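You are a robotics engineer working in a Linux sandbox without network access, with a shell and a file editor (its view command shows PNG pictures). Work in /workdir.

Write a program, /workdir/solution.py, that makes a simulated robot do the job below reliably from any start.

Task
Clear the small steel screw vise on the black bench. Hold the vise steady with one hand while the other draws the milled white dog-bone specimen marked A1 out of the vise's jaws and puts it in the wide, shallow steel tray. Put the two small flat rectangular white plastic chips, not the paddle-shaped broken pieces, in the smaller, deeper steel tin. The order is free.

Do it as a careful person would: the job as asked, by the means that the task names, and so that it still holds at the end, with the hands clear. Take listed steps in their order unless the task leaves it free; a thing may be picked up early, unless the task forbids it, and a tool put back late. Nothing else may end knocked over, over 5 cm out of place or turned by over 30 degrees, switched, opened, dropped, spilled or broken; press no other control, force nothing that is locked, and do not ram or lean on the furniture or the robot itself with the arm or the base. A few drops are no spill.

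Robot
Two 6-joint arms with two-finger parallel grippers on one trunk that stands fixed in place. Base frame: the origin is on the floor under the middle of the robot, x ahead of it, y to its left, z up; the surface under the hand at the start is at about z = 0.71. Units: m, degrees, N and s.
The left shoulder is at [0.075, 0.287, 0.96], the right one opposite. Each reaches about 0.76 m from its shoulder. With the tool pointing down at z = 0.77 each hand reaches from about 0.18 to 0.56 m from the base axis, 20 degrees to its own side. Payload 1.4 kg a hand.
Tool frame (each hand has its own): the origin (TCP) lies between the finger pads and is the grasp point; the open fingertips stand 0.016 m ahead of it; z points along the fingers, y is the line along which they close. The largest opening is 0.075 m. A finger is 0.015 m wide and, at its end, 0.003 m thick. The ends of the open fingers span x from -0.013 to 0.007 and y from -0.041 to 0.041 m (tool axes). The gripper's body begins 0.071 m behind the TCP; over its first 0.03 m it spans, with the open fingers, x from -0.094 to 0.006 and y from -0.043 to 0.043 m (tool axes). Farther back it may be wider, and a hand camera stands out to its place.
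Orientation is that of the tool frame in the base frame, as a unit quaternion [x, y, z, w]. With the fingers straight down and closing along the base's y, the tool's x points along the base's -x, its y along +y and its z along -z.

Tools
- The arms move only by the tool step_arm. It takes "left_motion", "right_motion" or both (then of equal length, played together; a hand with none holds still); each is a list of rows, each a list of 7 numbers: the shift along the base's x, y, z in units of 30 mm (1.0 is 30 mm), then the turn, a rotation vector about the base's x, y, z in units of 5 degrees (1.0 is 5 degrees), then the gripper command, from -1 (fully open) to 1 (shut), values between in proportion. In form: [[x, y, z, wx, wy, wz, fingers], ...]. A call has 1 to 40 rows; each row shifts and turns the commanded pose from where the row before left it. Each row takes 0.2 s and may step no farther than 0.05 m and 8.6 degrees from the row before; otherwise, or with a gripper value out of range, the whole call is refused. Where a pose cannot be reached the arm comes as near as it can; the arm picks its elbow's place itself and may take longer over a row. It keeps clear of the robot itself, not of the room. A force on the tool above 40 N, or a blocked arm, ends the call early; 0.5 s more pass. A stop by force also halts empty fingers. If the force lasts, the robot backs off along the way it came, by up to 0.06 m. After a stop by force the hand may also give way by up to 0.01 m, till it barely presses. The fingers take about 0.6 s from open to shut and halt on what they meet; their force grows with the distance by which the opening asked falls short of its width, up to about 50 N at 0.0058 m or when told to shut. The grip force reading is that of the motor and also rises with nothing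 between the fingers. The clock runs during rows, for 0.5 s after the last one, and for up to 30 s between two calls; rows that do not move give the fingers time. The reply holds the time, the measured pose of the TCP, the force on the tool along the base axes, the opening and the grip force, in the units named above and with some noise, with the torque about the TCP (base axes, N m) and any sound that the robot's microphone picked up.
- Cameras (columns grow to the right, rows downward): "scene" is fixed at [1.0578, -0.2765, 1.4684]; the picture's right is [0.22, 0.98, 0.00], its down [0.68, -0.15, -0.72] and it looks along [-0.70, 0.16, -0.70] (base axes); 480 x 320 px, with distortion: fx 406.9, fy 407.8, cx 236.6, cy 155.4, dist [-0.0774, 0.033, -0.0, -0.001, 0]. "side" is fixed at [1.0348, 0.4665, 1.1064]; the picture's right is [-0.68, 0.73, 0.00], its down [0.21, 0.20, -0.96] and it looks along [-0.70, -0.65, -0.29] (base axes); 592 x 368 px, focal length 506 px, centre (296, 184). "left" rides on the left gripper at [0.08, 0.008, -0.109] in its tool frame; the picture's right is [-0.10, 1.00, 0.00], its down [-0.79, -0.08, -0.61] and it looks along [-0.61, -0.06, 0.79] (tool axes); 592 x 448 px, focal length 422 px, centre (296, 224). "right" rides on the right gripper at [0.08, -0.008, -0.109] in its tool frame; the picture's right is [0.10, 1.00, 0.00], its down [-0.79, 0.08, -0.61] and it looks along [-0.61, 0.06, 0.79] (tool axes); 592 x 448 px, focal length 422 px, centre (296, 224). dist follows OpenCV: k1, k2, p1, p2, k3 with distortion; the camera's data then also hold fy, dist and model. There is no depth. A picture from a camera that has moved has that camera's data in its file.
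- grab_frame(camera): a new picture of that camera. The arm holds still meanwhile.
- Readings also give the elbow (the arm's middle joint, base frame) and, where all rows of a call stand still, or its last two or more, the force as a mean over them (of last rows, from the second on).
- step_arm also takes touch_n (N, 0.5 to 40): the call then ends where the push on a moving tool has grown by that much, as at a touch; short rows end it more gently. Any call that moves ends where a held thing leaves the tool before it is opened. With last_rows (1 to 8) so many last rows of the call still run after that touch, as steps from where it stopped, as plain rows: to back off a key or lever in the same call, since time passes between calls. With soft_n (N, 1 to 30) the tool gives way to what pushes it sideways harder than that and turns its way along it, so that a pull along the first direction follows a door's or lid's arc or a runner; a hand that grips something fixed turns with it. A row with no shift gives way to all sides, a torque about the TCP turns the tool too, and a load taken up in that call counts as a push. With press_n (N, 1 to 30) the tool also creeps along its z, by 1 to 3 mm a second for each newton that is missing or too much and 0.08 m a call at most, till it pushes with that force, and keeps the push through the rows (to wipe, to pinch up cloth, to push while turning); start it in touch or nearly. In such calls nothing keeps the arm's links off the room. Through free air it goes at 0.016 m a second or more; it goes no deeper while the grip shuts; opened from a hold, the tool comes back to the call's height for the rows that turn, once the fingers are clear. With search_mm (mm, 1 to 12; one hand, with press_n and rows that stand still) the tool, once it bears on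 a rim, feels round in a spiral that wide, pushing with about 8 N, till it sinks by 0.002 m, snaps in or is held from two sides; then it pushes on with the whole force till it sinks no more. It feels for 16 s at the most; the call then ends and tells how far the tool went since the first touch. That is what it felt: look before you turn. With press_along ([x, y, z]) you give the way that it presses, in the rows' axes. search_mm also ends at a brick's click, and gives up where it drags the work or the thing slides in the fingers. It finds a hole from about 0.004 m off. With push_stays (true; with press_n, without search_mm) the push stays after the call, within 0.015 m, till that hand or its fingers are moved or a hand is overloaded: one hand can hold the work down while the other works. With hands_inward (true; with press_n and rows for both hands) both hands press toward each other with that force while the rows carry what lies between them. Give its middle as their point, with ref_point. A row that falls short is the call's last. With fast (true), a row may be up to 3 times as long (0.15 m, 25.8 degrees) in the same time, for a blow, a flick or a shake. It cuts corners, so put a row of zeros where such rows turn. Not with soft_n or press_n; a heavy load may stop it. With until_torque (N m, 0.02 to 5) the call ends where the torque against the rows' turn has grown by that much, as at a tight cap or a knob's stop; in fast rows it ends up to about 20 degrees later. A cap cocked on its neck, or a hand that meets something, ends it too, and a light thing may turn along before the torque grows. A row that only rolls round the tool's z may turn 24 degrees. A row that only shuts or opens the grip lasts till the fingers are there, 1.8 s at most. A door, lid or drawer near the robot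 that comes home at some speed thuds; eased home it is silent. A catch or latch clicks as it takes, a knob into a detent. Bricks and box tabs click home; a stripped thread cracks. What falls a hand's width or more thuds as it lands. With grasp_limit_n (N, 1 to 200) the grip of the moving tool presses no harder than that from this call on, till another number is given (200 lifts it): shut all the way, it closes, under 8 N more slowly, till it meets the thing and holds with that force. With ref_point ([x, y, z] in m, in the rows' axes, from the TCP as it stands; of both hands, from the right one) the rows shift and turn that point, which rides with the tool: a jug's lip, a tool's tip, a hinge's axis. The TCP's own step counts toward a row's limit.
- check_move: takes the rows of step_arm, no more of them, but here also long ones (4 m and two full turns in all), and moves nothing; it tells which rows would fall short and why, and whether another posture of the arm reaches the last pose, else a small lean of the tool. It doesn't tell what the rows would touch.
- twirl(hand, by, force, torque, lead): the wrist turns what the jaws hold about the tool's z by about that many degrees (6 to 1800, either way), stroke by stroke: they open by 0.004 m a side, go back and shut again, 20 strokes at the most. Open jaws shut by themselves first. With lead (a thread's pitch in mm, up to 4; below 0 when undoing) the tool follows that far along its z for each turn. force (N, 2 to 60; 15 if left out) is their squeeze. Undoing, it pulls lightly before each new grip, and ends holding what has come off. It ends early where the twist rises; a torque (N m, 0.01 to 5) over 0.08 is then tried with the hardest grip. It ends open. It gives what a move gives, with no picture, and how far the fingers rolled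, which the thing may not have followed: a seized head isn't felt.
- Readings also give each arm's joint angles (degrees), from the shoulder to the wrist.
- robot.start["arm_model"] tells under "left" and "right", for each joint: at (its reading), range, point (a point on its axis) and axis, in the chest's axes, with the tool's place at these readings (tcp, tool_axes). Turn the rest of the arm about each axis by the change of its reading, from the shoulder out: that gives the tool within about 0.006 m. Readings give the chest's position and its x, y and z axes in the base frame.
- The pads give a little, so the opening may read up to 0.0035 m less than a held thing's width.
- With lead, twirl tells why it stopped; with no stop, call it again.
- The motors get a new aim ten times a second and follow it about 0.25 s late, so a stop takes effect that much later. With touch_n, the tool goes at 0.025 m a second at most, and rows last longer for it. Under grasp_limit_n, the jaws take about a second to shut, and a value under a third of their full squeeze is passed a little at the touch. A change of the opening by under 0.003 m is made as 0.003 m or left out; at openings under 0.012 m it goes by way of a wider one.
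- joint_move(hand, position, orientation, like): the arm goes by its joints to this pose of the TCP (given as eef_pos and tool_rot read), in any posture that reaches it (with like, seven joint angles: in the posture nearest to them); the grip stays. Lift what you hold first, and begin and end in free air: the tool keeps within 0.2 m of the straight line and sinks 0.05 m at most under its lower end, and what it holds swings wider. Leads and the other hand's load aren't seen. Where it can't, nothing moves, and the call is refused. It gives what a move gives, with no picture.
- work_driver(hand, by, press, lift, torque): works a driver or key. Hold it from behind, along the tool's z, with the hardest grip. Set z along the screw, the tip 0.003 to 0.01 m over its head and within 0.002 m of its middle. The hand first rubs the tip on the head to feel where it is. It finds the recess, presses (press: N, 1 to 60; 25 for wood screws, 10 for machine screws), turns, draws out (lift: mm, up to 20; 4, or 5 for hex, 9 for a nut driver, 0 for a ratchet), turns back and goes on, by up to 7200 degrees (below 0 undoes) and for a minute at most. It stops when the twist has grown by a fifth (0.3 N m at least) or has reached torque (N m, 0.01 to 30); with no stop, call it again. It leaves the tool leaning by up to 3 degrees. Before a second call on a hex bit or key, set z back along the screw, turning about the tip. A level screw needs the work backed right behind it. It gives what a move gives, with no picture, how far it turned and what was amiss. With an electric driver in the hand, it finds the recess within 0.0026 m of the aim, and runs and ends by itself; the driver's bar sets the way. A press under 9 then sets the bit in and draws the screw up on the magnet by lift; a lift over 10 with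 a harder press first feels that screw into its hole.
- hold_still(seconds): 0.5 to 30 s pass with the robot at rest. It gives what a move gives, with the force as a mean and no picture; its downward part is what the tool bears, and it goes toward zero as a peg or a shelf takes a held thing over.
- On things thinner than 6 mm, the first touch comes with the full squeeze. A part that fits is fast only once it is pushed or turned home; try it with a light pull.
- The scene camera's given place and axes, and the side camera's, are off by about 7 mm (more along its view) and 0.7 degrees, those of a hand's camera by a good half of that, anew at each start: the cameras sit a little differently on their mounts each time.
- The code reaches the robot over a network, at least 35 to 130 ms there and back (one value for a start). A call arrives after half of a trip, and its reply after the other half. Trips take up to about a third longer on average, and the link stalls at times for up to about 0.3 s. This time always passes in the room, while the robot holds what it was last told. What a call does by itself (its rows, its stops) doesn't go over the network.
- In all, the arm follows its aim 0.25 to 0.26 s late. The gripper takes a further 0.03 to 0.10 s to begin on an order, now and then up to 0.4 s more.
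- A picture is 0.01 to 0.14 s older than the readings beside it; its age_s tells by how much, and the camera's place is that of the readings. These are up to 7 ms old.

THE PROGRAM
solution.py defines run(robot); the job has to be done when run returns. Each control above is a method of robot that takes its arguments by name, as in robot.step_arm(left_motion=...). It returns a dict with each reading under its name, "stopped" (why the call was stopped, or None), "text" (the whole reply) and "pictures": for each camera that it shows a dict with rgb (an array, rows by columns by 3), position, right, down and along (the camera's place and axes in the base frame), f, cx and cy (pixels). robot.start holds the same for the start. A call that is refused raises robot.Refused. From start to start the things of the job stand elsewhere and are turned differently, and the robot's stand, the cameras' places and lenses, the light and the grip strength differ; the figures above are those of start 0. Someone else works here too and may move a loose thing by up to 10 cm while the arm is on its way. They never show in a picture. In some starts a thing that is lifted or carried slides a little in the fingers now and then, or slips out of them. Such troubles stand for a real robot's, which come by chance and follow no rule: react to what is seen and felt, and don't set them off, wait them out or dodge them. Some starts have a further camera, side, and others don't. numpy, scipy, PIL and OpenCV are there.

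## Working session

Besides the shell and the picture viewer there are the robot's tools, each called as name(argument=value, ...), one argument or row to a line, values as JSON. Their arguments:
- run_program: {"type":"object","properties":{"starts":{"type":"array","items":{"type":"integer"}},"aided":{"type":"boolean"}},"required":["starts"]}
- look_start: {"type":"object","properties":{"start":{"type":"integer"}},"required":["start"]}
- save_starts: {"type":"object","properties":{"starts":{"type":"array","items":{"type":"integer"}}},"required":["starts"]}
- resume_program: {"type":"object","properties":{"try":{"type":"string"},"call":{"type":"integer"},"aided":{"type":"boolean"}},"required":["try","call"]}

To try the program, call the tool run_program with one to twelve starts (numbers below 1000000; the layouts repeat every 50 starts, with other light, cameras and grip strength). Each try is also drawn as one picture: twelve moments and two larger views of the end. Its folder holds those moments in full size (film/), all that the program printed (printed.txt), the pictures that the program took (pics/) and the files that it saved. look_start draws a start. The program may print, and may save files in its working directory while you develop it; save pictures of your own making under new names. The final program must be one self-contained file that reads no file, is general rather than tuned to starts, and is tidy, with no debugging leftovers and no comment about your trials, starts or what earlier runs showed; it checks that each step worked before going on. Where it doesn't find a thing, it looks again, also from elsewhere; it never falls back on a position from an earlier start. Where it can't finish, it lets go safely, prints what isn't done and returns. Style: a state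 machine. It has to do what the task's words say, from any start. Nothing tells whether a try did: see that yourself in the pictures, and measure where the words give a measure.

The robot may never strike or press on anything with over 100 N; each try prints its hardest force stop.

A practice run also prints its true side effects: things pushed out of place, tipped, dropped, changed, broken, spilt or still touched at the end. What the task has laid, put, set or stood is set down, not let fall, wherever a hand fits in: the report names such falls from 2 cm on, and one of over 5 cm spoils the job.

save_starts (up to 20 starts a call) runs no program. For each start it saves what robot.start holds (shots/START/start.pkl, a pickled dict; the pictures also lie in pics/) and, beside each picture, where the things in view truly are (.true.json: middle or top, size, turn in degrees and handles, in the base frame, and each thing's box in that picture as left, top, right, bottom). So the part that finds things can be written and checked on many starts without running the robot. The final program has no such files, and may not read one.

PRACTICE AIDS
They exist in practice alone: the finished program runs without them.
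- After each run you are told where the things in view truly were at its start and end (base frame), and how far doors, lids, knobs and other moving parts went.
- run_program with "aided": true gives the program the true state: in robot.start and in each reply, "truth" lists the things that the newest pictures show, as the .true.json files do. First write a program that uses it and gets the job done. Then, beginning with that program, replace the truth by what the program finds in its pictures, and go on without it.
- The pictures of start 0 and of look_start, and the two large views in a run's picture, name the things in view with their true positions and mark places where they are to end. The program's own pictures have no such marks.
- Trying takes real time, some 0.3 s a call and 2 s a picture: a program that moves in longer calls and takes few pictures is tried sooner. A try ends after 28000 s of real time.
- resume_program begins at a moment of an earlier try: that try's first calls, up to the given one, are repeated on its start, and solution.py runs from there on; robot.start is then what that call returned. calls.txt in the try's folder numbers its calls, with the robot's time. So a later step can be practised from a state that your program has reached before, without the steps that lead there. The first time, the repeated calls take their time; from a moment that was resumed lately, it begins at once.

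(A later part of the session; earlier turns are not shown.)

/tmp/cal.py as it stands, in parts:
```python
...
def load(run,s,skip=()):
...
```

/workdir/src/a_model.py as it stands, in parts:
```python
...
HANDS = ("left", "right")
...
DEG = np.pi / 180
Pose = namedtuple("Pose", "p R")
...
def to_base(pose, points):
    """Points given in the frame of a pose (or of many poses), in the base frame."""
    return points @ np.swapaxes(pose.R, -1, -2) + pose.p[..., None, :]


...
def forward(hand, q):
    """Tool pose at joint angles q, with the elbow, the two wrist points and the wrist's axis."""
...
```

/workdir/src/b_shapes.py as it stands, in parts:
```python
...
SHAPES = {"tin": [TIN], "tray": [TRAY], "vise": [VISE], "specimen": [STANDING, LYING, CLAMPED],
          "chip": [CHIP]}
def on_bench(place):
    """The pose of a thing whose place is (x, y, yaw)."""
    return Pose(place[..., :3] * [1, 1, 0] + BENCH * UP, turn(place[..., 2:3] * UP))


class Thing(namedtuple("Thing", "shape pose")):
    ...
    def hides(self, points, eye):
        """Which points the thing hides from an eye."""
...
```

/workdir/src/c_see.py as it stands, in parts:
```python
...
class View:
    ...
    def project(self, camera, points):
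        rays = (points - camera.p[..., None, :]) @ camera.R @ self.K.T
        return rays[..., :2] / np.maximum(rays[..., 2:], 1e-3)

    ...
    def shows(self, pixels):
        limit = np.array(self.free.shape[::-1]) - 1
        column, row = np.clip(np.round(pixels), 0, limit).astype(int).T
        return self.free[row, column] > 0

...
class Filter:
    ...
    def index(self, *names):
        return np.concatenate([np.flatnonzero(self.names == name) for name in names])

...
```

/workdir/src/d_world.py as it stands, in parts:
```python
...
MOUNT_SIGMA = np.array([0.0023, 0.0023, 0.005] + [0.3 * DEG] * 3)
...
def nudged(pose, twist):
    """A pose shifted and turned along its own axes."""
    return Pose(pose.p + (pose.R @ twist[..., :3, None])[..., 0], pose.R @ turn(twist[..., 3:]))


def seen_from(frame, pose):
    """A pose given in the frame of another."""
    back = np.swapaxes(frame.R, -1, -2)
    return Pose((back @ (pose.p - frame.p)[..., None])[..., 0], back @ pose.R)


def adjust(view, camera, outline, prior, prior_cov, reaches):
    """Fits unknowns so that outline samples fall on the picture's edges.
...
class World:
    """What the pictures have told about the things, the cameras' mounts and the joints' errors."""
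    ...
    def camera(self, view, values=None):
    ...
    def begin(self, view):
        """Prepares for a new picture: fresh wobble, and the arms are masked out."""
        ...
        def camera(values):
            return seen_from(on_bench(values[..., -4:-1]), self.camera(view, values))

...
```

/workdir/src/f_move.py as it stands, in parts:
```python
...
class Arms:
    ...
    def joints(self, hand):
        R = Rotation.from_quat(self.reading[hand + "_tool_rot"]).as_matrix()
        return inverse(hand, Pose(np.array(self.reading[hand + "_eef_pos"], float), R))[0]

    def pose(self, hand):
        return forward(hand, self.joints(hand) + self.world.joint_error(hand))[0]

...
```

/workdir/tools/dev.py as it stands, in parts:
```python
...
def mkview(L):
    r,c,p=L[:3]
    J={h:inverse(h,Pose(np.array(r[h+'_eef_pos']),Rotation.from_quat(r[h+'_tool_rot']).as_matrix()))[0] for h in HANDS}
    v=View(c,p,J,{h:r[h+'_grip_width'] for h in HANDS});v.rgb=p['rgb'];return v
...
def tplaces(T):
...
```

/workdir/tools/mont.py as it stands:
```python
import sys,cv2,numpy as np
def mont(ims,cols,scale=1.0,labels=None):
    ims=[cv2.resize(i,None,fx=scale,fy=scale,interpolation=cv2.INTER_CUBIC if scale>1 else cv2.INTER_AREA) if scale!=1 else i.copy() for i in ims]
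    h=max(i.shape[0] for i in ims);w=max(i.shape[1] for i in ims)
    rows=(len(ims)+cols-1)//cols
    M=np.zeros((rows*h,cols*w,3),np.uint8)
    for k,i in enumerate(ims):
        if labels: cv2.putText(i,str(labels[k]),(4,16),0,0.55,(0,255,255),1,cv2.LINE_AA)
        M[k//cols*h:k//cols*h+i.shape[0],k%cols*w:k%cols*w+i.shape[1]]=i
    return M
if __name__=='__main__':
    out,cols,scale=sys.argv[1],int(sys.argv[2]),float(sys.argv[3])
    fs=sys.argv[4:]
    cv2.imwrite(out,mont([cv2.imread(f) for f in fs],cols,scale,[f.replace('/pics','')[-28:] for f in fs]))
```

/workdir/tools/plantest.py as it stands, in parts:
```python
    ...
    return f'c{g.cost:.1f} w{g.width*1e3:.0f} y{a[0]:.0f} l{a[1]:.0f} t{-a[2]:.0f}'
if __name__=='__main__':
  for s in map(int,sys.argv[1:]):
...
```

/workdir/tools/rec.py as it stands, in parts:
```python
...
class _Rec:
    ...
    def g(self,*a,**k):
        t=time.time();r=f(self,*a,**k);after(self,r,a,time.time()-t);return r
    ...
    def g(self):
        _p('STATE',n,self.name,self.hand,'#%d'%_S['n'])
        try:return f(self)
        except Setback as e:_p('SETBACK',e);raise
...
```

View /workdir/v/a.png

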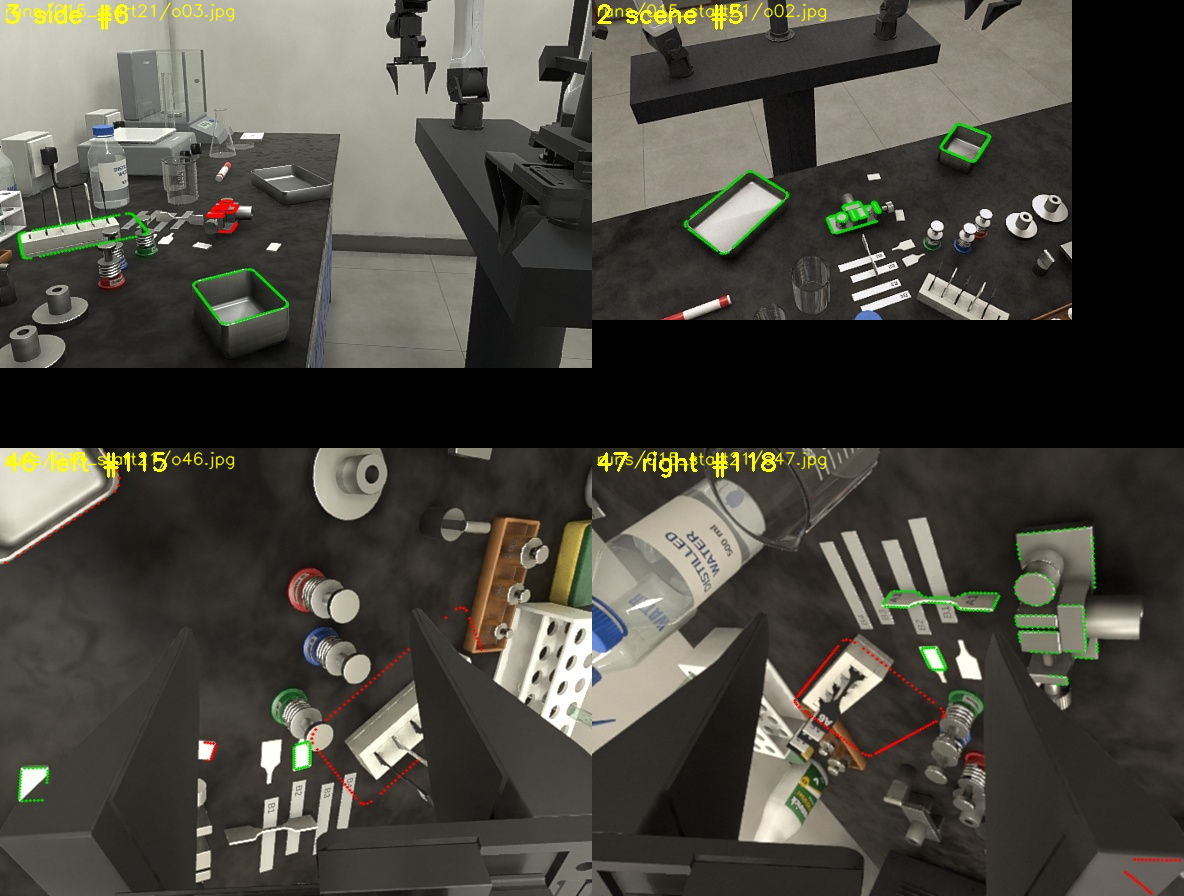

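```bash
cd /workdir && grep -v '^      #' runs/015_start25/dev.txt | cut -c1-200 | head -120
```

```text
STATE calibrate None None #0
   CAL left True [ 0.304 -1.424 -4.157]
   CAL right True [2.326 4.969 6.867]
   PIC 2 #5 scene tray[473 -251 160]e(1 -10 0) vise[557 -63 0]e(-0 -10 0) tin[488 294 128]e(-5 -12 1)  0.6s
   PIC 3 #6 side tray[466 -245 160]e(-6 -4 -0) vise[551 -58 -0]e(-6 -5 -0) tin[486 299 127]e(-7 -7 0)  0.2s
STATE choose None None #6
STATE locate None None #6
   PIC 4 #8 right tray[469 -244 160]e(-3 -3 -0) vise[553 -57 -0]e(-4 -4 -0) -tin  1.1s
   PIC 5 #10 right -tray vise[556 -57 -0]e(-1 -4 -0) -tin specimen[668 -57 177]e(-1 -4 0) chip 1[623 -16 44]e(-1 -4 -0)  0.6s
   PIC 6 #13 left -tray -vise tin[495 298 127]e(2 -8 0) specimen[670 -57 176]e(1 -4 0) chip 1[625 -17 44]e(1 -5 0) chip 2[506 178 6]e(1 -7 1)  0.8s
STATE assign None None #13
   PLAN hold left  (580 -0 42.1 y-88 l2 t56) w30 o48 c3.7 sp30 5.4s
STATE hold_vise specimen right #13
   PIC 7 #15 left -tray vise[557 -57 0]e(0 -4 0) -tin specimen[668 -56 176]e(-1 -3 -0) chip 1[624 -15 44]e(-0 -3 0) -chip 2  0.3s
   PLAN hold left  (579 0 42.6 y-88 l1 t55) w30 o50 c3.6 sp29 2.9s
   PIC 8 #19 left -tray vise[558 -59 360]e(1 -6 -0) -tin specimen[669 -56 176]e(0 -3 -1) -chip 1 -chip 2  0.2s
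   PLAN hold left  (580 -2 42.4 y-87 l3 t55) w30 o50 c4.0 sp31 3.4s
STATE take specimen right #27
   PLAN grip right specimen (629 -56 23.8 y6 l15 t36) w2 o22 c3.4 sp35 0.4s
   PIC 9 #31 right -tray -vise -tin -specimen -chip 1 -chip 2  0.5s
   PIC 10 #36 right -tray vise[557 -57 361]e(0 -5 -0) -tin specimen[669 -58 176]e(-0 -6 -0) chip 1[624 -17 43]e(-0 -5 -1) -chip 2  0.2s
   PLAN grip right specimen (629 -59 23.7 y6 l15 t37) w2 o22 c3.0 sp37 0.4s
SETBACK the right hand's fingers did not close on the specimen
STATE recover specimen right #62
STATE let_go specimen right #62
STATE choose specimen right #71
STATE locate specimen right #71
   PIC 11 #73 right -tray vise[558 -58 361]e(-0 -5 -1) -tin chip 1[623 -17 41]e(-0 -6 -1) -chip 2 specimenL[669 -52 161]e(-1 -6 -1)  0.6s
STATE assign specimen right #73
   PLAN hold left  (578 -1 42.7 y-89 l4 t54) w30 o50 c40.7 sp30 3.1s
   PLAN drag right specimen (630 -43 22.2 y-2 l9 t37) w[-17. -73.] o0 c8.1 sp25 2.0s
   PLAN hold right  (520 -59 35.6 y2 l24 t53) w26 o46 c39.8 sp152 3.4s
   PLAN drag left specimen (629 -33 20.8 y-20 l-13 t48) w[23. 19.] o0 c15.9 sp29 1.8s
STATE drag specimen right #73
   PLAN drag right specimen (635 -41 22.0 y-12 l11 t39) w[-17. -57.] o0 c8.7 sp23 2.0s
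   PIC 12 #77 right -tray -vise -tin -chip 1 -chip 2 specimenL[670 -53 160]e(-0 -7 -1)  0.2s
   PLAN drag right specimen (636 -40 21.9 y-13 l14 t37) w[-18. -77.] o0 c8.2 sp25 2.0s
STATE let_go specimen right #95
STATE choose specimen right #99
STATE locate specimen right #99
   PIC 13 #101 right -tray vise[558 -58 361]e(-0 -5 -1) -tin chip 1[623 -17 41]e(0 -6 -1) -chip 2 specimenL[679 -88 161]e(-1 -6 -2)  0.6s
STATE assign specimen right #101
   PLAN hold left  (578 -1 42.4 y-86 l2 t55) w30 o49 c6.5 sp32 3.6s
STATE hold_vise specimen right #101
   PLAN hold left  (579 -1 42.3 y-86 l-0 t54) w30 o50 c6.2 sp26 3.7s
   PIC 14 #106 left -tray vise[559 -60 361]e(1 -7 -1) -tin -chip 1 -chip 2 specimenL[680 -89 162]e(14 -38 -85)  0.2s
   PLAN hold left  (579 -3 41.6 y-86 l1 t54) w30 o49 c6.2 sp28 3.7s
STATE take specimen right #116
   PLAN grip right specimen (641 -79 14.6 y4 l0 t42) w20 o38 c5.5 sp37 0.5s
   PIC 15 #120 right -tray -vise -tin -chip 1 -chip 2 specimenL[680 -90 161]e(0 -8 -1)  0.2s
   PLAN grip right specimen (640 -79 14.6 y3 l-0 t42) w20 o39 c5.7 sp35 0.5s
STATE put specimen right #135
   PLAN setdown right tray (438 -248 23.9 y3 l0 t42) w20 o32 c0.0 sp171 0.5s
   PLAN setdown right tray (436 -248 24.0 y4 l-0 t42) w20 o32 c0.0 sp170 0.4s
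   PIC 16 #139 right tray[472 -246 159]e(0 -5 -1) vise[560 -59 361]e(1 -7 -0) -tin -chip 1 -chip 2  0.2s
   PLAN setdown right tray (438 -248 24.2 y4 l-1 t42) w20 o32 c0.0 sp174 0.5s
STATE let_go specimen right #155
STATE choose specimen right #164
STATE locate specimen right #164
STATE assign specimen right #164
   PLAN grip left chip 1 (618 -11 14.6 y-44 l0 t42) w30 o50 c37.1 sp21 0.3s
   PLAN grip left chip 2 (507 180 16.0 y5 l0 t-0) w18 o38 c0.0 sp31 0.3s
STATE take chip 2 left #164
   PLAN grip left chip 2 (507 180 16.0 y5 l0 t-0) w18 o38 c0.0 sp32 0.5s
   PIC 17 #169 left -tray -vise tin[498 301 127]e(5 -5 -0) -chip 1 chip 2[507 180 5]e(2 -5 0)  0.2s
   PLAN grip left chip 2 (507 180 16.0 y5 l0 t-0) w18 o38 c0.0 sp31 0.4s
STATE put chip 2 left #183
   PLAN setdown left tin (494 297 28.0 y24 l5 t12) w18 o30 c0.2 sp100 0.4s
   PLAN setdown left tin (492 299 28.1 y27 l6 t12) w18 o30 c0.2 sp96 0.3s
   PIC 18 #187 left -tray -vise tin[498 303 127]e(5 -3 -0) -chip 1  0.2s
   PLAN setdown left tin (492 302 28.0 y27 l6 t11) w18 o30 c0.2 sp95 0.4s
STATE let_go chip 2 left #197
STATE choose chip 2 left #201
STATE locate chip 2 left #201
STATE assign chip 2 left #201
   PLAN grip left chip 1 (618 -10 14.6 y-44 l0 t42) w30 o50 c37.1 sp20 0.2s
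   PLAN drag left chip 1 (626 -6 22.3 y-27 l-15 t43) w[-24.  73.] o0 c5.2 sp24 1.3s
   PLAN drag right chip 1 (627 -18 23.0 y-0 l11 t38) w[ -2. -42.] o0 c7.4 sp24 1.4s
STATE drag chip 1 left #201
   PLAN drag left chip 1 (626 -7 22.4 y-34 l-10 t44) w[-21.  77.] o0 c5.2 sp22 1.3s
   PIC 19 #205 left -tray -vise -tin -chip 1  0.2s
   PIC 20 #210 left -tray vise[560 -59 361]e(1 -7 0) -tin chip 1[624 -18 42]e(1 -7 -0)  0.2s
   PLAN drag left chip 1 (626 -9 22.2 y-23 l-16 t43) w[-8. 71.] o0 c6.4 sp25 1.3s
   PIC 21 #214 left -tray -vise -tin -chip 1 chip 3[706 19 95]e(83 30 53)  0.2s
   PIC 22 #219 left -tray vise[560 -59 361]e(1 -7 0) -tin chip 1[624 -18 42]e(1 -7 0) -chip 3  0.2s
   PLAN drag left chip 1 (625 -7 22.3 y-25 l-16 t41) w[-15.  74.] o0 c5.9 sp21 1.4s
STATE let_go chip 1 left #235
STATE choose chip 1 left #239
STATE locate chip 1 left #239
STATE assign chip 1 left #239
   PLAN grip left chip 3 (691 19 11.1 y-3 l0 t62) w30 o50 c40.3 sp18 0.2s
   PLAN drag left chip 3 (691 21 19.2 y-67 l40 t41) w[-66.  46.] o0 c10.0 sp25 1.3s
   PLAN grip right chip 3 (692 15 11.1 y18 l0 t62) w30 o50 c42.2 sp12 0.2s
   PLAN drag right chip 3 (690 17 17.7 y-37 l50 t35) w[-10. -31.] o0 c15.9 sp22 1.3s
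STATE drag chip 3 left #239
   PLAN drag left chip 3 (693 24 19.7 y-63 l36 t44) w[-60.  44.] o0 c10.7 sp22 1.2s
   PIC 23 #243 left -tray -vise -tin  0.2s
SETBACK the chip is no longer where it was
STATE recover chip 3 left #243
STATE let_go chip 3 left #243
STATE choose chip 3 left #246
STATE locate chip 3 left #246
   PIC 24 #248 left -tray vise[560 -60 361]e(1 -8 -1) -tin chip 4[622 -15 42]e(2 -7 -0)  0.2s
STATE assign chip 3 left #248
   PLAN grip left chip 4 (615 -8 14.6 y-47 l-0 t42) w30 o50 c36.9 sp21 0.3s
   PLAN drag left chip 4 (626 -5 22.2 y-47 l-6 t47) w[-14.  72.] o0 c5.4 sp24 1.5s
   PLAN grip right chip 4 (614 -23 15.0 y48 l0 t39) w18 o36 c36.3 sp24 0.3s
   PLAN drag right chip 4 (624 -18 23.0 y12 l11 t38) w[ 13. -62.] o0 c6.3 sp24 1.6s
STATE drag chip 4 left #248
   PLAN drag left chip 4 (625 -3 22.2 y-28 l-15 t43) w[-15.  69.] o0 c5.5 sp26 1.5s
   PIC 25 #252 left -tray vise[562 -60 361]e(3 -8 -1) -tin -chip 4 chip 5[699 20 94]e(79 28 52)  0.2s
   PIC 26 #257 left -tray vise[561 -60 361]e(2 -8 -1) -tin chip 4[623 -15 41]e(3 -7 -1) -chip 5  0.3s
   PLAN drag left chip 4 (623 -5 22.0 y-33 l-16 t44) w[-7. 61.] o0 c6.2 sp25 1.7s
STATE let_go chip 4 left #273
STATE choose chip 4 left #276
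STATE locate chip 4 left #276
STATE assign chip 4 left #276
   PLAN grip left chip 5 (685 20 11.1 y-0 l0 t62) w30 o50 c39.0 sp21 0.3s
   PLAN drag left chip 5 (688 28 19.9 y-59 l34 t45) w[-75.  27.] o0 c9.0 sp27 1.5s
   PLAN grip right chip 5 (685 17 11.1 y13 l0 t62) w30 o50 c40.7 sp14 0.3s
```

```bash
cd /workdir && awk '/STATE take specimen right #27/,/STATE choose specimen right #71/' runs/015_start25/dev.txt | cut -c1-170; python3 tools/mont.py v/a.png 3 0.8 runs/015_start25/o09.jpg runs/015_start25/o10.jpg runs/015_start25/o11.jpg runs/015_start25/o19.jpg runs/015_start25/o21.jpg runs/015_start25/o24.jpg
```

```text
STATE take specimen right #27
   PLAN grip right specimen (629 -56 23.8 y6 l15 t36) w2 o22 c3.4 sp35 0.4s
      #28 68s r n26 d[449.7 476.7 -75.9] -> (630 -54 142.0 y6 l15 t36) w22.1 g0 F[-6. -2.  0.]  
      #29 70s r n6 d[ -1.8  -1.8 -68.2] -> (630 -54 77.9 y6 l15 t37) w22.1 g0 F[-0. -0.  1.]  
      #30 72s r n3 d[-1.9 -1.2 -4.2] -> (628 -56 71.8 y6 l15 t36) w22.1 g0 F[-0. -0.  1.]  
   PIC 9 #31 right -tray -vise -tin -specimen -chip 1 -chip 2  0.5s
      #32 74s r n3 d[ 0.1  0.  20. ] -> (622 -59 70.1 y6 l14 t34) w22.1 g0 F[ 2.  0. -2.]  
      #33 75s r n4 d[ 5.8  3.3 40.1] -> (629 -55 113.4 y6 l15 t36) w22.1 g0 F[ 6.  3. -1.]  
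      #34 76s r n3 d[-0.8 -0.8 21.5] -> (627 -55 132.0 y6 l15 t36) w22.1 g0 F[-4. -4. -1.]  
      #35 81s r n17 d[-16.9 -59.4   6.3] -> (611 -116 145.9 y102 l-23 t5) w75.0 g0 F[7. 2. 0.]  
   PIC 10 #36 right -tray vise[557 -57 361]e(0 -5 -0) -tin specimen[669 -58 176]e(-0 -6 -0) chip 1[624 -17 43]e(-0 -5 -1) -chip 2  0.2s
   PLAN grip right specimen (629 -59 23.7 y6 l15 t37) w2 o22 c3.0 sp37 0.4s
      #37 85s r n17 d[17.2 57.9 -7.3] -> (629 -57 149.7 y7 l14 t37) w22.2 g0 F[-4. -1. -0.]  
      #38 87s r n6 d[  0.1  -1.9 -75.8] -> (631 -57 75.8 y6 l15 t37) w22.2 g0 F[1. 1. 2.]  
      #39 89s r n3 d[-1.9 -2.  -2.2] -> (630 -59 72.7 y6 l15 t36) w22.2 g0 F[0. 0. 2.]  
      #40 90s r n2 d[ -0.6   0.1 -15. ] -> (628 -59 58.9 y6 l15 t36) w22.2 g0 F[-2. -0.  2.]  
      #41 92s r n2 d[  0.9   0.5 -14. ] -> (625 -60 38.8 y6 l15 t35) w22.2 g0 F[-6. -2.  2.]  
      #42 93s r n2 d[ 3.8  1.  -5.9] -> (634 -57 40.0 y7 l15 t38) w22.2 g0 F[-7. -3.  3.]  
      #43 95s r n2 d[-4.7 -1.5 -0.1] -> (634 -57 40.0 y7 l15 t38) w22.2 g0 F[4. 2. 1.]  
      #44 96s r n2 d[-4.4 -1.4 -0.1] -> (633 -57 39.8 y7 l15 t38) w22.2 g0 F[ 2. -0.  0.]  
      #45 99s r n2 d[-3.6 -1.5 -6.5] -> (632 -58 39.3 y6 l15 t37) w22.2 g0 F[3. 3. 2.]  
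      #46 100s r n2 d[-3.3 -0.7 -6.3] -> (631 -58 38.3 y6 l15 t37) w22.2 g0 F[-9. -4.  4.]  
      #47 101s r n2 d[-2.2 -1.2 -5.9] -> (632 -59 38.3 y6 l15 t37) w22.2 g0 F[-2. -0.  4.]  
      #48 102s r n2 d[-2.9  0.2 -5.9] -> (632 -58 37.6 y7 l15 t37) w22.2 g0 F[-2. -1.  6.]  
      #49 103s r n2 d[-2.4 -0.6 -5.6] -> (632 -59 37.5 y6 l15 t37) w22.2 g0 F[-1. -1.  6.]  
      #50 104s r n2 d[-2.5  0.5 -5.6] -> (632 -59 36.5 y6 l15 t37) w22.2 g0 F[-4. -2.  7.]  
      #51 106s r n2 d[-2.5 -0.3 -5.2] -> (632 -58 36.2 y6 l15 t37) w22.2 g0 F[4. 1. 9.]  
      #52 107s r n2 d[-2.7 -1.  -5.1] -> (626 -63 18.5 y6 l15 t35) w22.1 g0 F[-1.  0.  8.]  
      #53 109s r n2 d[3.3 4.  5.2] -> (626 -62 18.9 y6 l15 t35) w22.2 g0 F[ 2. -1.  5.]  
      #54 110s r n2 d[3.2 3.7 4.8] -> (626 -62 19.2 y6 l14 t36) w22.3 g0 F[ 3. -0.  5.]  
      #55 111s r n2 d[3.3 3.  4.6] -> (626 -62 19.5 y6 l14 t36) w22.3 g0 F[ 0. -1.  6.]  
      #56 113s r n2 d[3.2 2.8 4.3] -> (626 -61 19.7 y6 l14 t36) w22.3 g0 F[-2. -3.  5.]  
      #57 114s r n2 d[3.3 2.7 4.1] -> (626 -61 19.7 y6 l14 t36) w22.3 g1 F[-4. -4.  4.]  
      #58 115s r n2 d[3.2 2.5 4. ] -> (628 -53 22.1 y7 l16 t37) w22.2 g0 F[ 1. -1.  2.]  
      #59 116s r n2 d[ 1.4 -5.6  1.5] -> (626 -54 20.2 y7 l15 t36) w22.2 g0 F[-4. -3.  2.]  
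      #60 117s r n2 d[ 3.4 -4.7  3.4] -> (626 -57 20.6 y6 l15 t36) w22.2 g0 F[-4. -2.  1.]  
      #61 119s r n2 d[ 3.1 -2.   3.1] -> (627 -58 20.5 y6 l15 t36) w22.2 g0 F[-3. -1.  1.]  
      #62 121s r n3 d[0. 0. 0.] -> (628 -60 20.6 y6 l15 t36) w0.0 g22 F[-2. -0.  2.]  
SETBACK the right hand's fingers did not close on the specimen
STATE recover specimen right #62
STATE let_go specimen right #62
      #63 122s r n3 d[ 0.   0.  19.9] -> (625 -60 27.5 y6 l15 t35) w0.0 g22 F[ 5.  2. -2.]  
      #64 124s r n4 d[ 2.7  0.5 40. ] -> (626 -60 64.8 y6 l14 t36) w0.0 g22 F[ 4.  2. -2.]  
      #65 126s r n5 d[ 1.7  0.8 70.1] -> (630 -60 135.9 y6 l15 t36) w0.0 g22 F[ 0.  0. -2.]  
      #66 129s r n10 d[ -27.9 -151.6   -0.2] -> (600 -209 140.8 y6 l15 t36) w0.0 g22 F[ 6.  1. -0.]  
      #67 131s l n3 d[0. 0. 0.] -> (576 -1 44.1 y-87 l1 t56) w43.1 g0 F[-0.  0. -0.]  
      #68 132s l n3 d[ 0. -0. 20.] -> (574 -1 47.5 y-87 l2 t55) w43.1 g0 F[-2.  0. -2.]  
      #69 133s l n4 d[ 1.8 -0.7 40. ] -> (576 -1 85.7 y-87 l1 t55) w43.1 g0 F[ 9. -2. -3.]  
      #70 135s l n4 d[-0.  -0.2 49.4] -> (576 -1 133.2 y-87 l2 t55) w43.1 g0 F[ 0.  0. -2.]  
      #71 141s l n28 d[-410.1  515.8   89.2] -> (174 519 232.9 y89 l-0 t1) w43.1 g0 F[2. 3. 0.]  
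STATE choose specimen right #71
```

View /workdir/v/a.png

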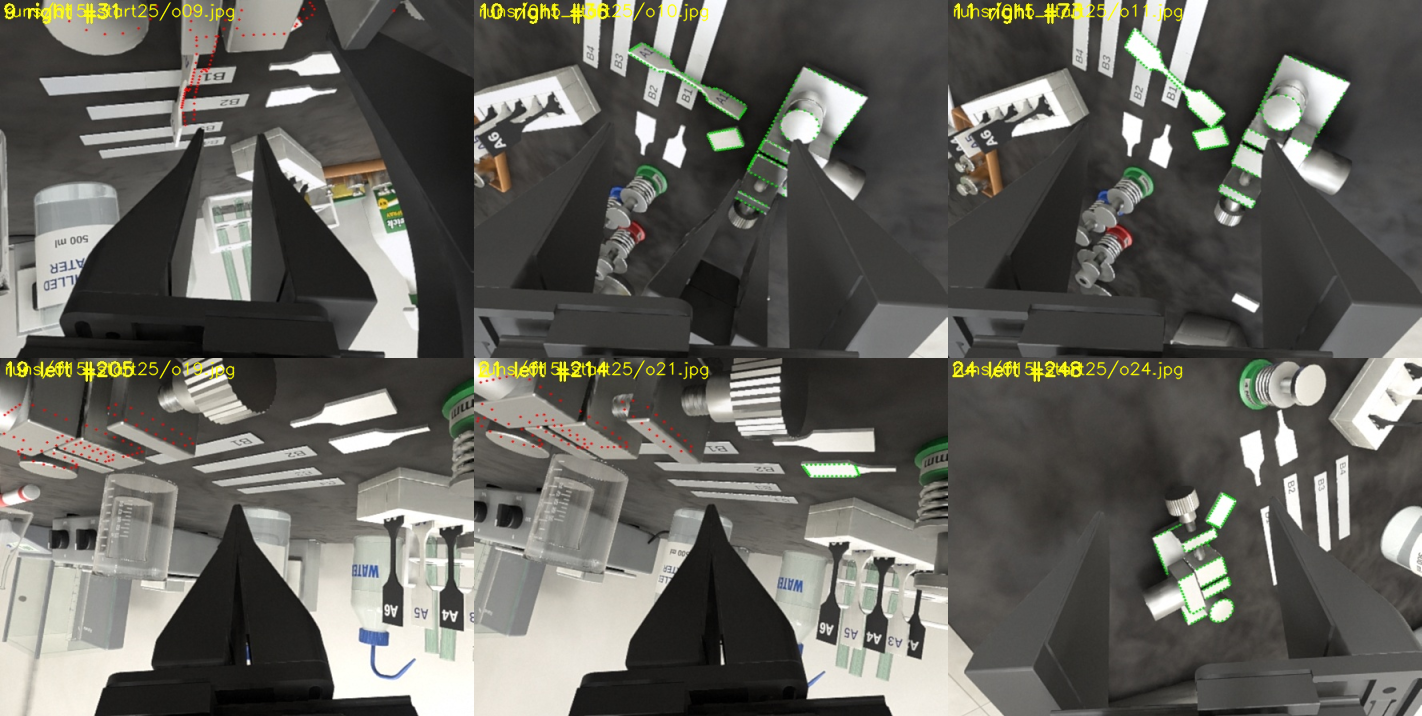

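```bash
cd /workdir && cat tools/dev.py; cat tools/sum.py | head -50; python3 - <<'E'
import cv2
im=cv2.imread('runs/015_start25/o09.jpg')
cv2.imwrite('v/a.png',cv2.resize(im[:240,100:460],None,fx=3,fy=3,interpolation=cv2.INTER_CUBIC))
E
```

```text
import sys,pickle,glob,time;sys.path.insert(0,'/workdir/tools')
exec(''.join(open(f).read() for f in sorted(glob.glob('/workdir/src/[a-y]_*.py'))))
from mont import mont
np.set_printoptions(precision=3,suppress=True,linewidth=220)
def mkview(L):
    r,c,p=L[:3]
    J={h:inverse(h,Pose(np.array(r[h+'_eef_pos']),Rotation.from_quat(r[h+'_tool_rot']).as_matrix()))[0] for h in HANDS}
    v=View(c,p,J,{h:r[h+'_grip_width'] for h in HANDS});v.rgb=p['rgb'];return v
KIND={'lower grip':'vise','steel sample tray':'tray','scrap tin':'tin','plastic offcut':'chip','dog-bone specimen':'specimen'}
def tplaces(T):
    out=[]
    for t in T or []:
        k=KIND.get(t['name'])
        if not k:continue
        c=np.array(t['centre'][:2]);y=t['yaw']*DEG
        if k=='vise':y+=np.pi/2
        if k=='specimen':
            o=[u for u in T if u['name']=='specimen half']
            if o:d=np.array(o[0]['centre'][:2])-c;y=np.arctan2(d[1],d[0]);c=c+d/2
            else:y=y+np.pi/2 if t['tilt']>45 else y+np.pi;c=c+.025*heading(np.array(y))[:2]
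        out.append((k,np.r_[c,y]))
    return out
def canvas(v):
    im=cv2.cvtColor(np.clip(v.gray,0,255).astype(np.uint8),cv2.COLOR_GRAY2BGR);im[v.free==0,0]=110;return im
def drawfit(im,w,v,f,label=''):
    cam=w.camera(v,f.mean);th=Thing(f.shape,on_bench(f.mean[-4:-1]));o,_=w.visible(v,th,'')
    U=v.project(cam,to_base(th.pose,o[0]))
    for u,s,m in zip(U,f.shown,f.matched):
        if s:cv2.circle(im,(int(u[0]*8),int(u[1]*8)),9,(0,220,0) if m else (0,0,255),-1,cv2.LINE_AA,3)
    if label:cv2.putText(im,label,tuple(int(a) for a in U.mean(0)),0,.45,(0,255,255),1,cv2.LINE_AA)
def restore(d,i):
    """World before picture i of run dir d, its view, wanted set, log entry"""
    L=pickle.load(open(f'/workdir/runs/{d}/log.pkl','rb'))[i];w=World(['left','right']);f=w.filter
    f.names,f.mean,f.cov,sh,wanted=L[5];w.shapes={n:globals()[k] for n,k in sh.items()};w.chip_count=50
    return w,mkview(L),wanted,L
import sys,re,glob
full='-p' in sys.argv
for pat in [a for a in sys.argv[1:] if a[0]!='-']:
  for d in sorted(glob.glob(f'/workdir/runs/{pat}')):
    L=open(d+'/dev.txt').read().split('\n');out=[];last='';pics=0
    for i,l in enumerate(L):
        s=l.strip()
        if s.startswith('STATE'):
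            t=s.split()
            if t[1] in('hold_vise','take','put','put_back','hand_over','drag','finish'):out.append('\n  '*(t[1]!='put')+f'{t[1]} {t[2][:4]}{t[-2][0]}{t[-1]}')
        elif s.startswith('SETBACK'):out.append('!!'+s[8:].replace('a move was stopped: ','').replace('; the commanded pose is now the measured one','')[:110]+'!!')
        elif s.startswith('CAL') and 'False' in s:out.append('CALFAIL')
        elif s.startswith('PIC'):
            t=s.split();pics+=1
            if full:out.append('\n      '+re.sub(r' -\w+( \d+)?','',re.sub(r'\[.*?\]','',s)).replace(') ',')|') if 0 else '\n      '+re.sub(r' -[a-z]+L?( \d+)?','',re.sub(r'\[.*?\]','',s)))
            else:out.append('p'+t[1]+''.join(m[0] if m!='tin' else 'n' for m in re.findall(r' (tray|tin|vise|specimen|chip)(?:L|C| \d+)?\[',s)))
        elif s.startswith('PLAN'):last=s
        elif s.startswith('#') and ' n3 d[0. 0. 0.]' in s and re.search(r' g(\d+)',s) and int(re.search(r' g(\d+)',s).group(1))>8:
            if not out[-1].startswith('('):
                a=[float(x) for x in re.findall(r'-?[\d.]+',last[last.index('('):])[:3]];b=[float(x) for x in re.findall(r'-?[\d.]+',s[s.index('('):])[:3]]
                out.append(last[last.index('('):last.rindex(' ')]+' d(%.0f %.0f %.0f)'%tuple(y-x for x,y in zip(a,b))+s[s.index(')')+1:s.index(' F[')])
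        elif 'Traceback' in s:out.append('\n'.join(L[i:]));break
    print(d.split('/')[-1],' '.join(out))
```

View /workdir/v/a.png

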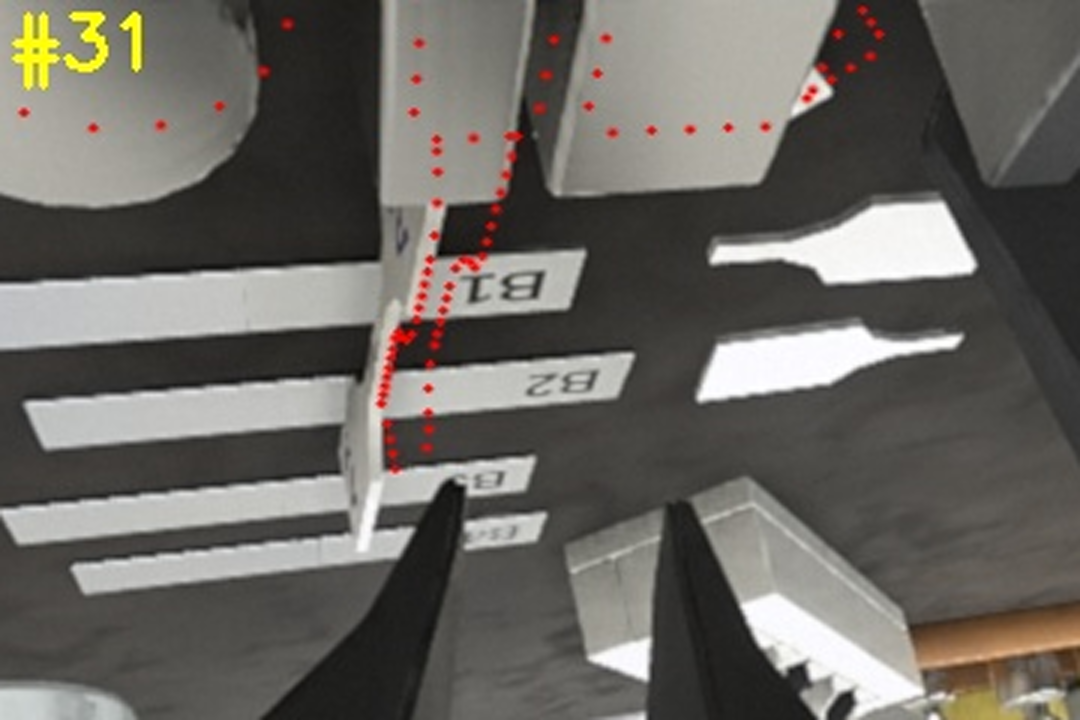

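```bash
cd /workdir && cat > tools/truecam.py <<'E'
# per-picture true camera pose (with covariance) from things at their true places
from dev import *
import os
def poses_of(d):
    LOG=pickle.load(open(f'/workdir/runs/{d}/log.pkl','rb'));out=[]
    for i,L in enumerate(LOG[:-1]):
        if L[1] not in HANDS or len(L)<6 or len(LOG[i+1])<6:continue
        w=World(['left','right']);f=w.filter
        f.names,f.mean,f.cov,sh,_=LOG[i+1][5];w.shapes={n:globals()[k] for n,k in sh.items()}
        v=mkview(L);cam=w.camera(v);TP=tplaces(L[3])
        errs=[w.filter[k][:2]-p[:2] for k,p in TP if k in('vise','tin','tray') and k in w.shapes and np.linalg.norm(w.filter[k][:2]-p[:2])<.02]
        if not errs:continue
        w.begin(v)
        cam=Pose(cam.p-np.r_[errs[0],0],cam.R)
        things=[(k,Thing(SHAPES[k][0],on_bench(p))) for k,p in TP if k in('vise','tin','tray','chip')]
        P=[];A=[];O=[];K=[]
        for k,t in things:
            pts=to_base(t.pose,t.shape.points);s=v.shows(v.project(cam,pts))
            for k2,t2 in things:
                if k2!='chip' and (t2 is not t or k=='vise'):s&=~t2.hides(pts,cam.p)
            if s.sum()<8:continue
            P.append(pts[s]);A.append((t.shape.along@t.pose.R.T)[s]);O.append((t.shape.outward@t.pose.R.T)[s]);K+=[k]*s.sum()
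        if len(K)<50:continue
        ol=[np.vstack(x) for x in(P,A,O)];C=np.diag(np.square([.015]*3+[4*DEG]*3+[.3]))
        best=max((adjust(v,lambda x:nudged(cam,x[...,:6]),ol,np.r_[np.zeros(6),.3],C,np.r_[pre,5,4,3,2,2,2]) for pre in([20,14,10,7],[10,7],[])),key=lambda r:r[2].sum())
        if best[2].mean()<.8:continue
        out.append(dict(i=i,n=L[4],hand=v.name,q=v.joints[v.name],given=v.given,true=nudged(cam,best[0][:6]),cov=best[1][:6,:6],kinds=set(K),mount=w.filter[v.name],mcov=f.cov[np.ix_(f.index(v.name),f.index(v.name))],w=v.openings[v.name]))
    return out
if __name__=='__main__':
    D={d:poses_of(d) for d in sys.argv[1:]}
    for d in D:
        for o in D[d]:o['given']=tuple(o['given']);o['true']=tuple(o['true'])
        pickle.dump(D[d],open(f'/tmp/tc_{d}.pkl','wb'));print(d,len(D[d]))
E
cd tools && time python3 truecam.py 015_start21 015_start25 015_start23 015_start3
```

```text
015_start21 169
015_start25 28
015_start23 8
015_start3 12
real	0m6.535s
user	0m6.253s
sys	0m0.402s
```

```bash
cd /workdir/tools && cat > errfit.py <<'E'
from dev import *
from scipy.optimize import least_squares
def grav(hand,q):
    def U(q):
        P,(el,f,s,ax)=forward(hand,q)
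        return 9.81*(0.75*(P.p+P.R@np.array([-.03,0,-.11]))[2]+.35*s[2]+.35*(f[2]+s[2])/2+.8*(el[2]+f[2])/2+.4*el[2]+.8*el[2]/2)
    return np.array([(U(q+1e-4*e)-U(q-1e-4*e))/2e-4 for e in np.eye(6)])
def camof(o,e,m):
    read=forward(o['hand'],o['q'])[0];t=forward(o['hand'],o['q']+e)[0];g=Pose(*o['given'])
    return nudged(Pose(t.p+t.R@((g.p-read.p)@read.R),t.R@read.R.T@g.R),m)
def resid(o,e,m):
    c=camof(o,e,m);t=Pose(*o['true']);d=seen_from(t,c)
    return np.r_[d.p,Rotation.from_matrix(d.R).as_rotvec()]
def load(d,hand):
    D=[o for o in pickle.load(open(f'/tmp/tc_{d}.pkl','rb')) if o['hand']==hand]
    for o in D:o['g']=grav(hand,o['q'])
    return D
MODELS={'const':lambda o:np.zeros((0,6)),
 'grav':lambda o:np.diag(o['g'])[1:],
 'sign':lambda o:np.diag(np.tanh(o['g']/.03))[1:],
 'grav+sign':lambda o:np.vstack([np.diag(o['g'])[1:],np.diag(np.tanh(o['g']/.03))[1:]]),
 'lin':lambda o:np.diag(o['q']),
 'sincos':lambda o:np.vstack([np.diag(np.sin(o['q'])),np.diag(np.cos(o['q']))]),
 'all':lambda o:np.vstack([np.diag(o['g'])[1:],np.diag(np.tanh(o['g']/.03))[1:],np.diag(o['q'])])}
def fitm(D,model,wob=(.0007,.15*DEG)):
    F=[np.vstack([np.eye(6),MODELS[model](o)]) for o in D];n=len(F[0])
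    W=[np.linalg.cholesky(np.linalg.inv(o['cov']+np.diag([wob[0]**2]*3+[wob[1]**2]*3))).T for o in D]
    def r(x):return np.concatenate([w@resid(o,x[:n]@f,x[n:]) for o,f,w in zip(D,F,W)]+[x[:n]/.1,(x[n:]-D[0]['mount'])/(MOUNT_SIGMA*.5)])
    s=least_squares(r,np.r_[np.zeros(n),D[0]['mount']],loss='soft_l1',f_scale=2)
    R=np.array([resid(o,s.x[:n]@f,s.x[n:]) for o,f in zip(D,F)])
    return s.x,n,s.cost/len(D),R
if __name__=='__main__':
  for hand in HANDS:
    D=load(sys.argv[1],hand);print(hand,len(D),'q range',np.percentile([o['q'] for o in D],[5,95],axis=0)/DEG,'g',np.percentile([o['g'] for o in D],[5,95],axis=0))
    for m in MODELS:
        x,n,c,R=fitm(D,m);print(' ',m,'cost %.2f'%c,'med res',np.median(abs(R),0)*[1e3,1e3,1e3,57,57,57],'\n      ',x[:n]/DEG)
E
time python3 errfit.py 015_start21
```

```text
left 48 q range [[ -1.009  31.745  59.061  47.674  84.356 -93.914]
 [ 23.804  54.523  73.949  65.35  115.456  46.746]] g [[  0.    -10.928  -5.149  -0.576  -0.004  -0.045]
 [  0.     -8.889  -4.704  -0.129   0.25    0.001]]
  const cost 3.57 med res [1.796 1.21  0.878 0.184 0.233 0.109] 
       [-1.234 -0.569  1.259 -1.082 -2.515  2.814]
  grav cost 3.22 med res [1.633 1.233 0.609 0.189 0.233 0.119] 
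       [-1.242 -1.64   5.494 -1.235 -2.485  2.811 -0.093  0.862 -0.675 -0.421  1.21 ]
  sign cost 3.50 med res [1.792 1.211 0.865 0.191 0.236 0.109] 
       [-1.234 -0.296  0.635 -0.81  -2.492  2.791  0.296 -0.635  0.287 -0.052 -0.035]
  grav+sign cost 3.12 med res [1.525 1.203 0.59  0.187 0.223 0.118] 
       [-1.245 -0.908  3.2   -1.486 -2.535  2.684 -0.105  1.016 -0.721 -0.439 17.293  0.908 -3.2   -0.104  0.107 -0.881]
  lin cost 3.33 med res [1.849 1.176 0.794 0.226 0.233 0.122] 
       [-1.276 -1.371  1.205 -1.347 -2.552  2.699  0.104  0.729  0.345  0.08   0.01  -0.075]
  sincos cost 3.27 med res [1.95  1.196 0.716 0.228 0.207 0.124] 
       [-1.351  0.531  3.043  0.064 -3.91   2.597  0.197 -0.57  -1.162 -1.082  1.4   -0.155  0.059 -1.477 -0.756 -0.847 -0.214  0.157]
  all cost 3.01 med res [1.594 1.377 0.66  0.215 0.244 0.121] 
       [-1.255 -1.584  4.953 -3.574 -4.803  2.723 -0.306  1.586 -2.471 -4.02  13.957  1.584 -4.953  0.087  0.173 -0.405  0.14  -1.086 -0.406  1.409  1.432 -0.151]
right 121 q range [[  8.783  38.502  57.313  26.608  82.71  -79.336]
 [ 55.532  54.382  65.185  62.723 110.375  82.894]] g [[  0.    -11.808  -5.384  -0.851  -0.032  -0.048]
 [  0.     -9.793  -4.807  -0.229   0.215   0.05 ]]
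  const cost 4.41 med res [0.691 0.781 1.183 0.153 0.189 0.125] 
       [ 0.157  2.225 -3.964  4.446  1.639 -1.256]
  grav cost 4.10 med res [0.753 0.71  1.08  0.149 0.153 0.134] 
       [ 0.188  1.053  2.221  3.69   1.662 -1.291 -0.099  1.159 -1.008  1.037 -3.311]
  sign cost 4.21 med res [0.733 0.679 1.095 0.158 0.152 0.134] 
       [ 0.183  1.072 -1.898  2.157  1.665 -1.301 -1.072  1.898 -2.156  0.065 -0.164]
  grav+sign cost 4.09 med res [0.714 0.703 1.078 0.149 0.155 0.138] 
       [ 0.187  0.537  1.08   1.854  1.657 -1.282 -0.098  1.15  -0.993  1.008 -8.89  -0.537 -1.08  -1.853  0.006  0.283]
  lin cost 3.56 med res [0.691 0.757 0.853 0.139 0.154 0.171] 
       [ 0.571  2.909 -4.946  4.455  1.993 -1.322 -0.782 -0.367  0.595 -0.14  -0.216 -0.209]
  sincos cost 3.24 med res [0.672 0.77  0.888 0.139 0.169 0.195] 
       [ 0.036  4.212 -4.199  5.55   8.572 -0.917 -0.721 -1.479 -0.025 -0.906 -7.005 -0.371  0.544 -0.606 -0.448 -0.768  0.968 -0.892]
  all cost 3.09 med res [0.687 0.627 0.795 0.132 0.158 0.143] 
       [  0.677   1.758  -0.013   3.825   6.234  -1.185   0.126   0.864   1.723   6.228 -23.443  -1.758   0.013  -3.825   0.116   1.802  -0.98    0.753  -0.075  -2.44   -2.906  -0.71 ]
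real	1m28.932s
user	1m36.521s
sys	0m0.052s
```

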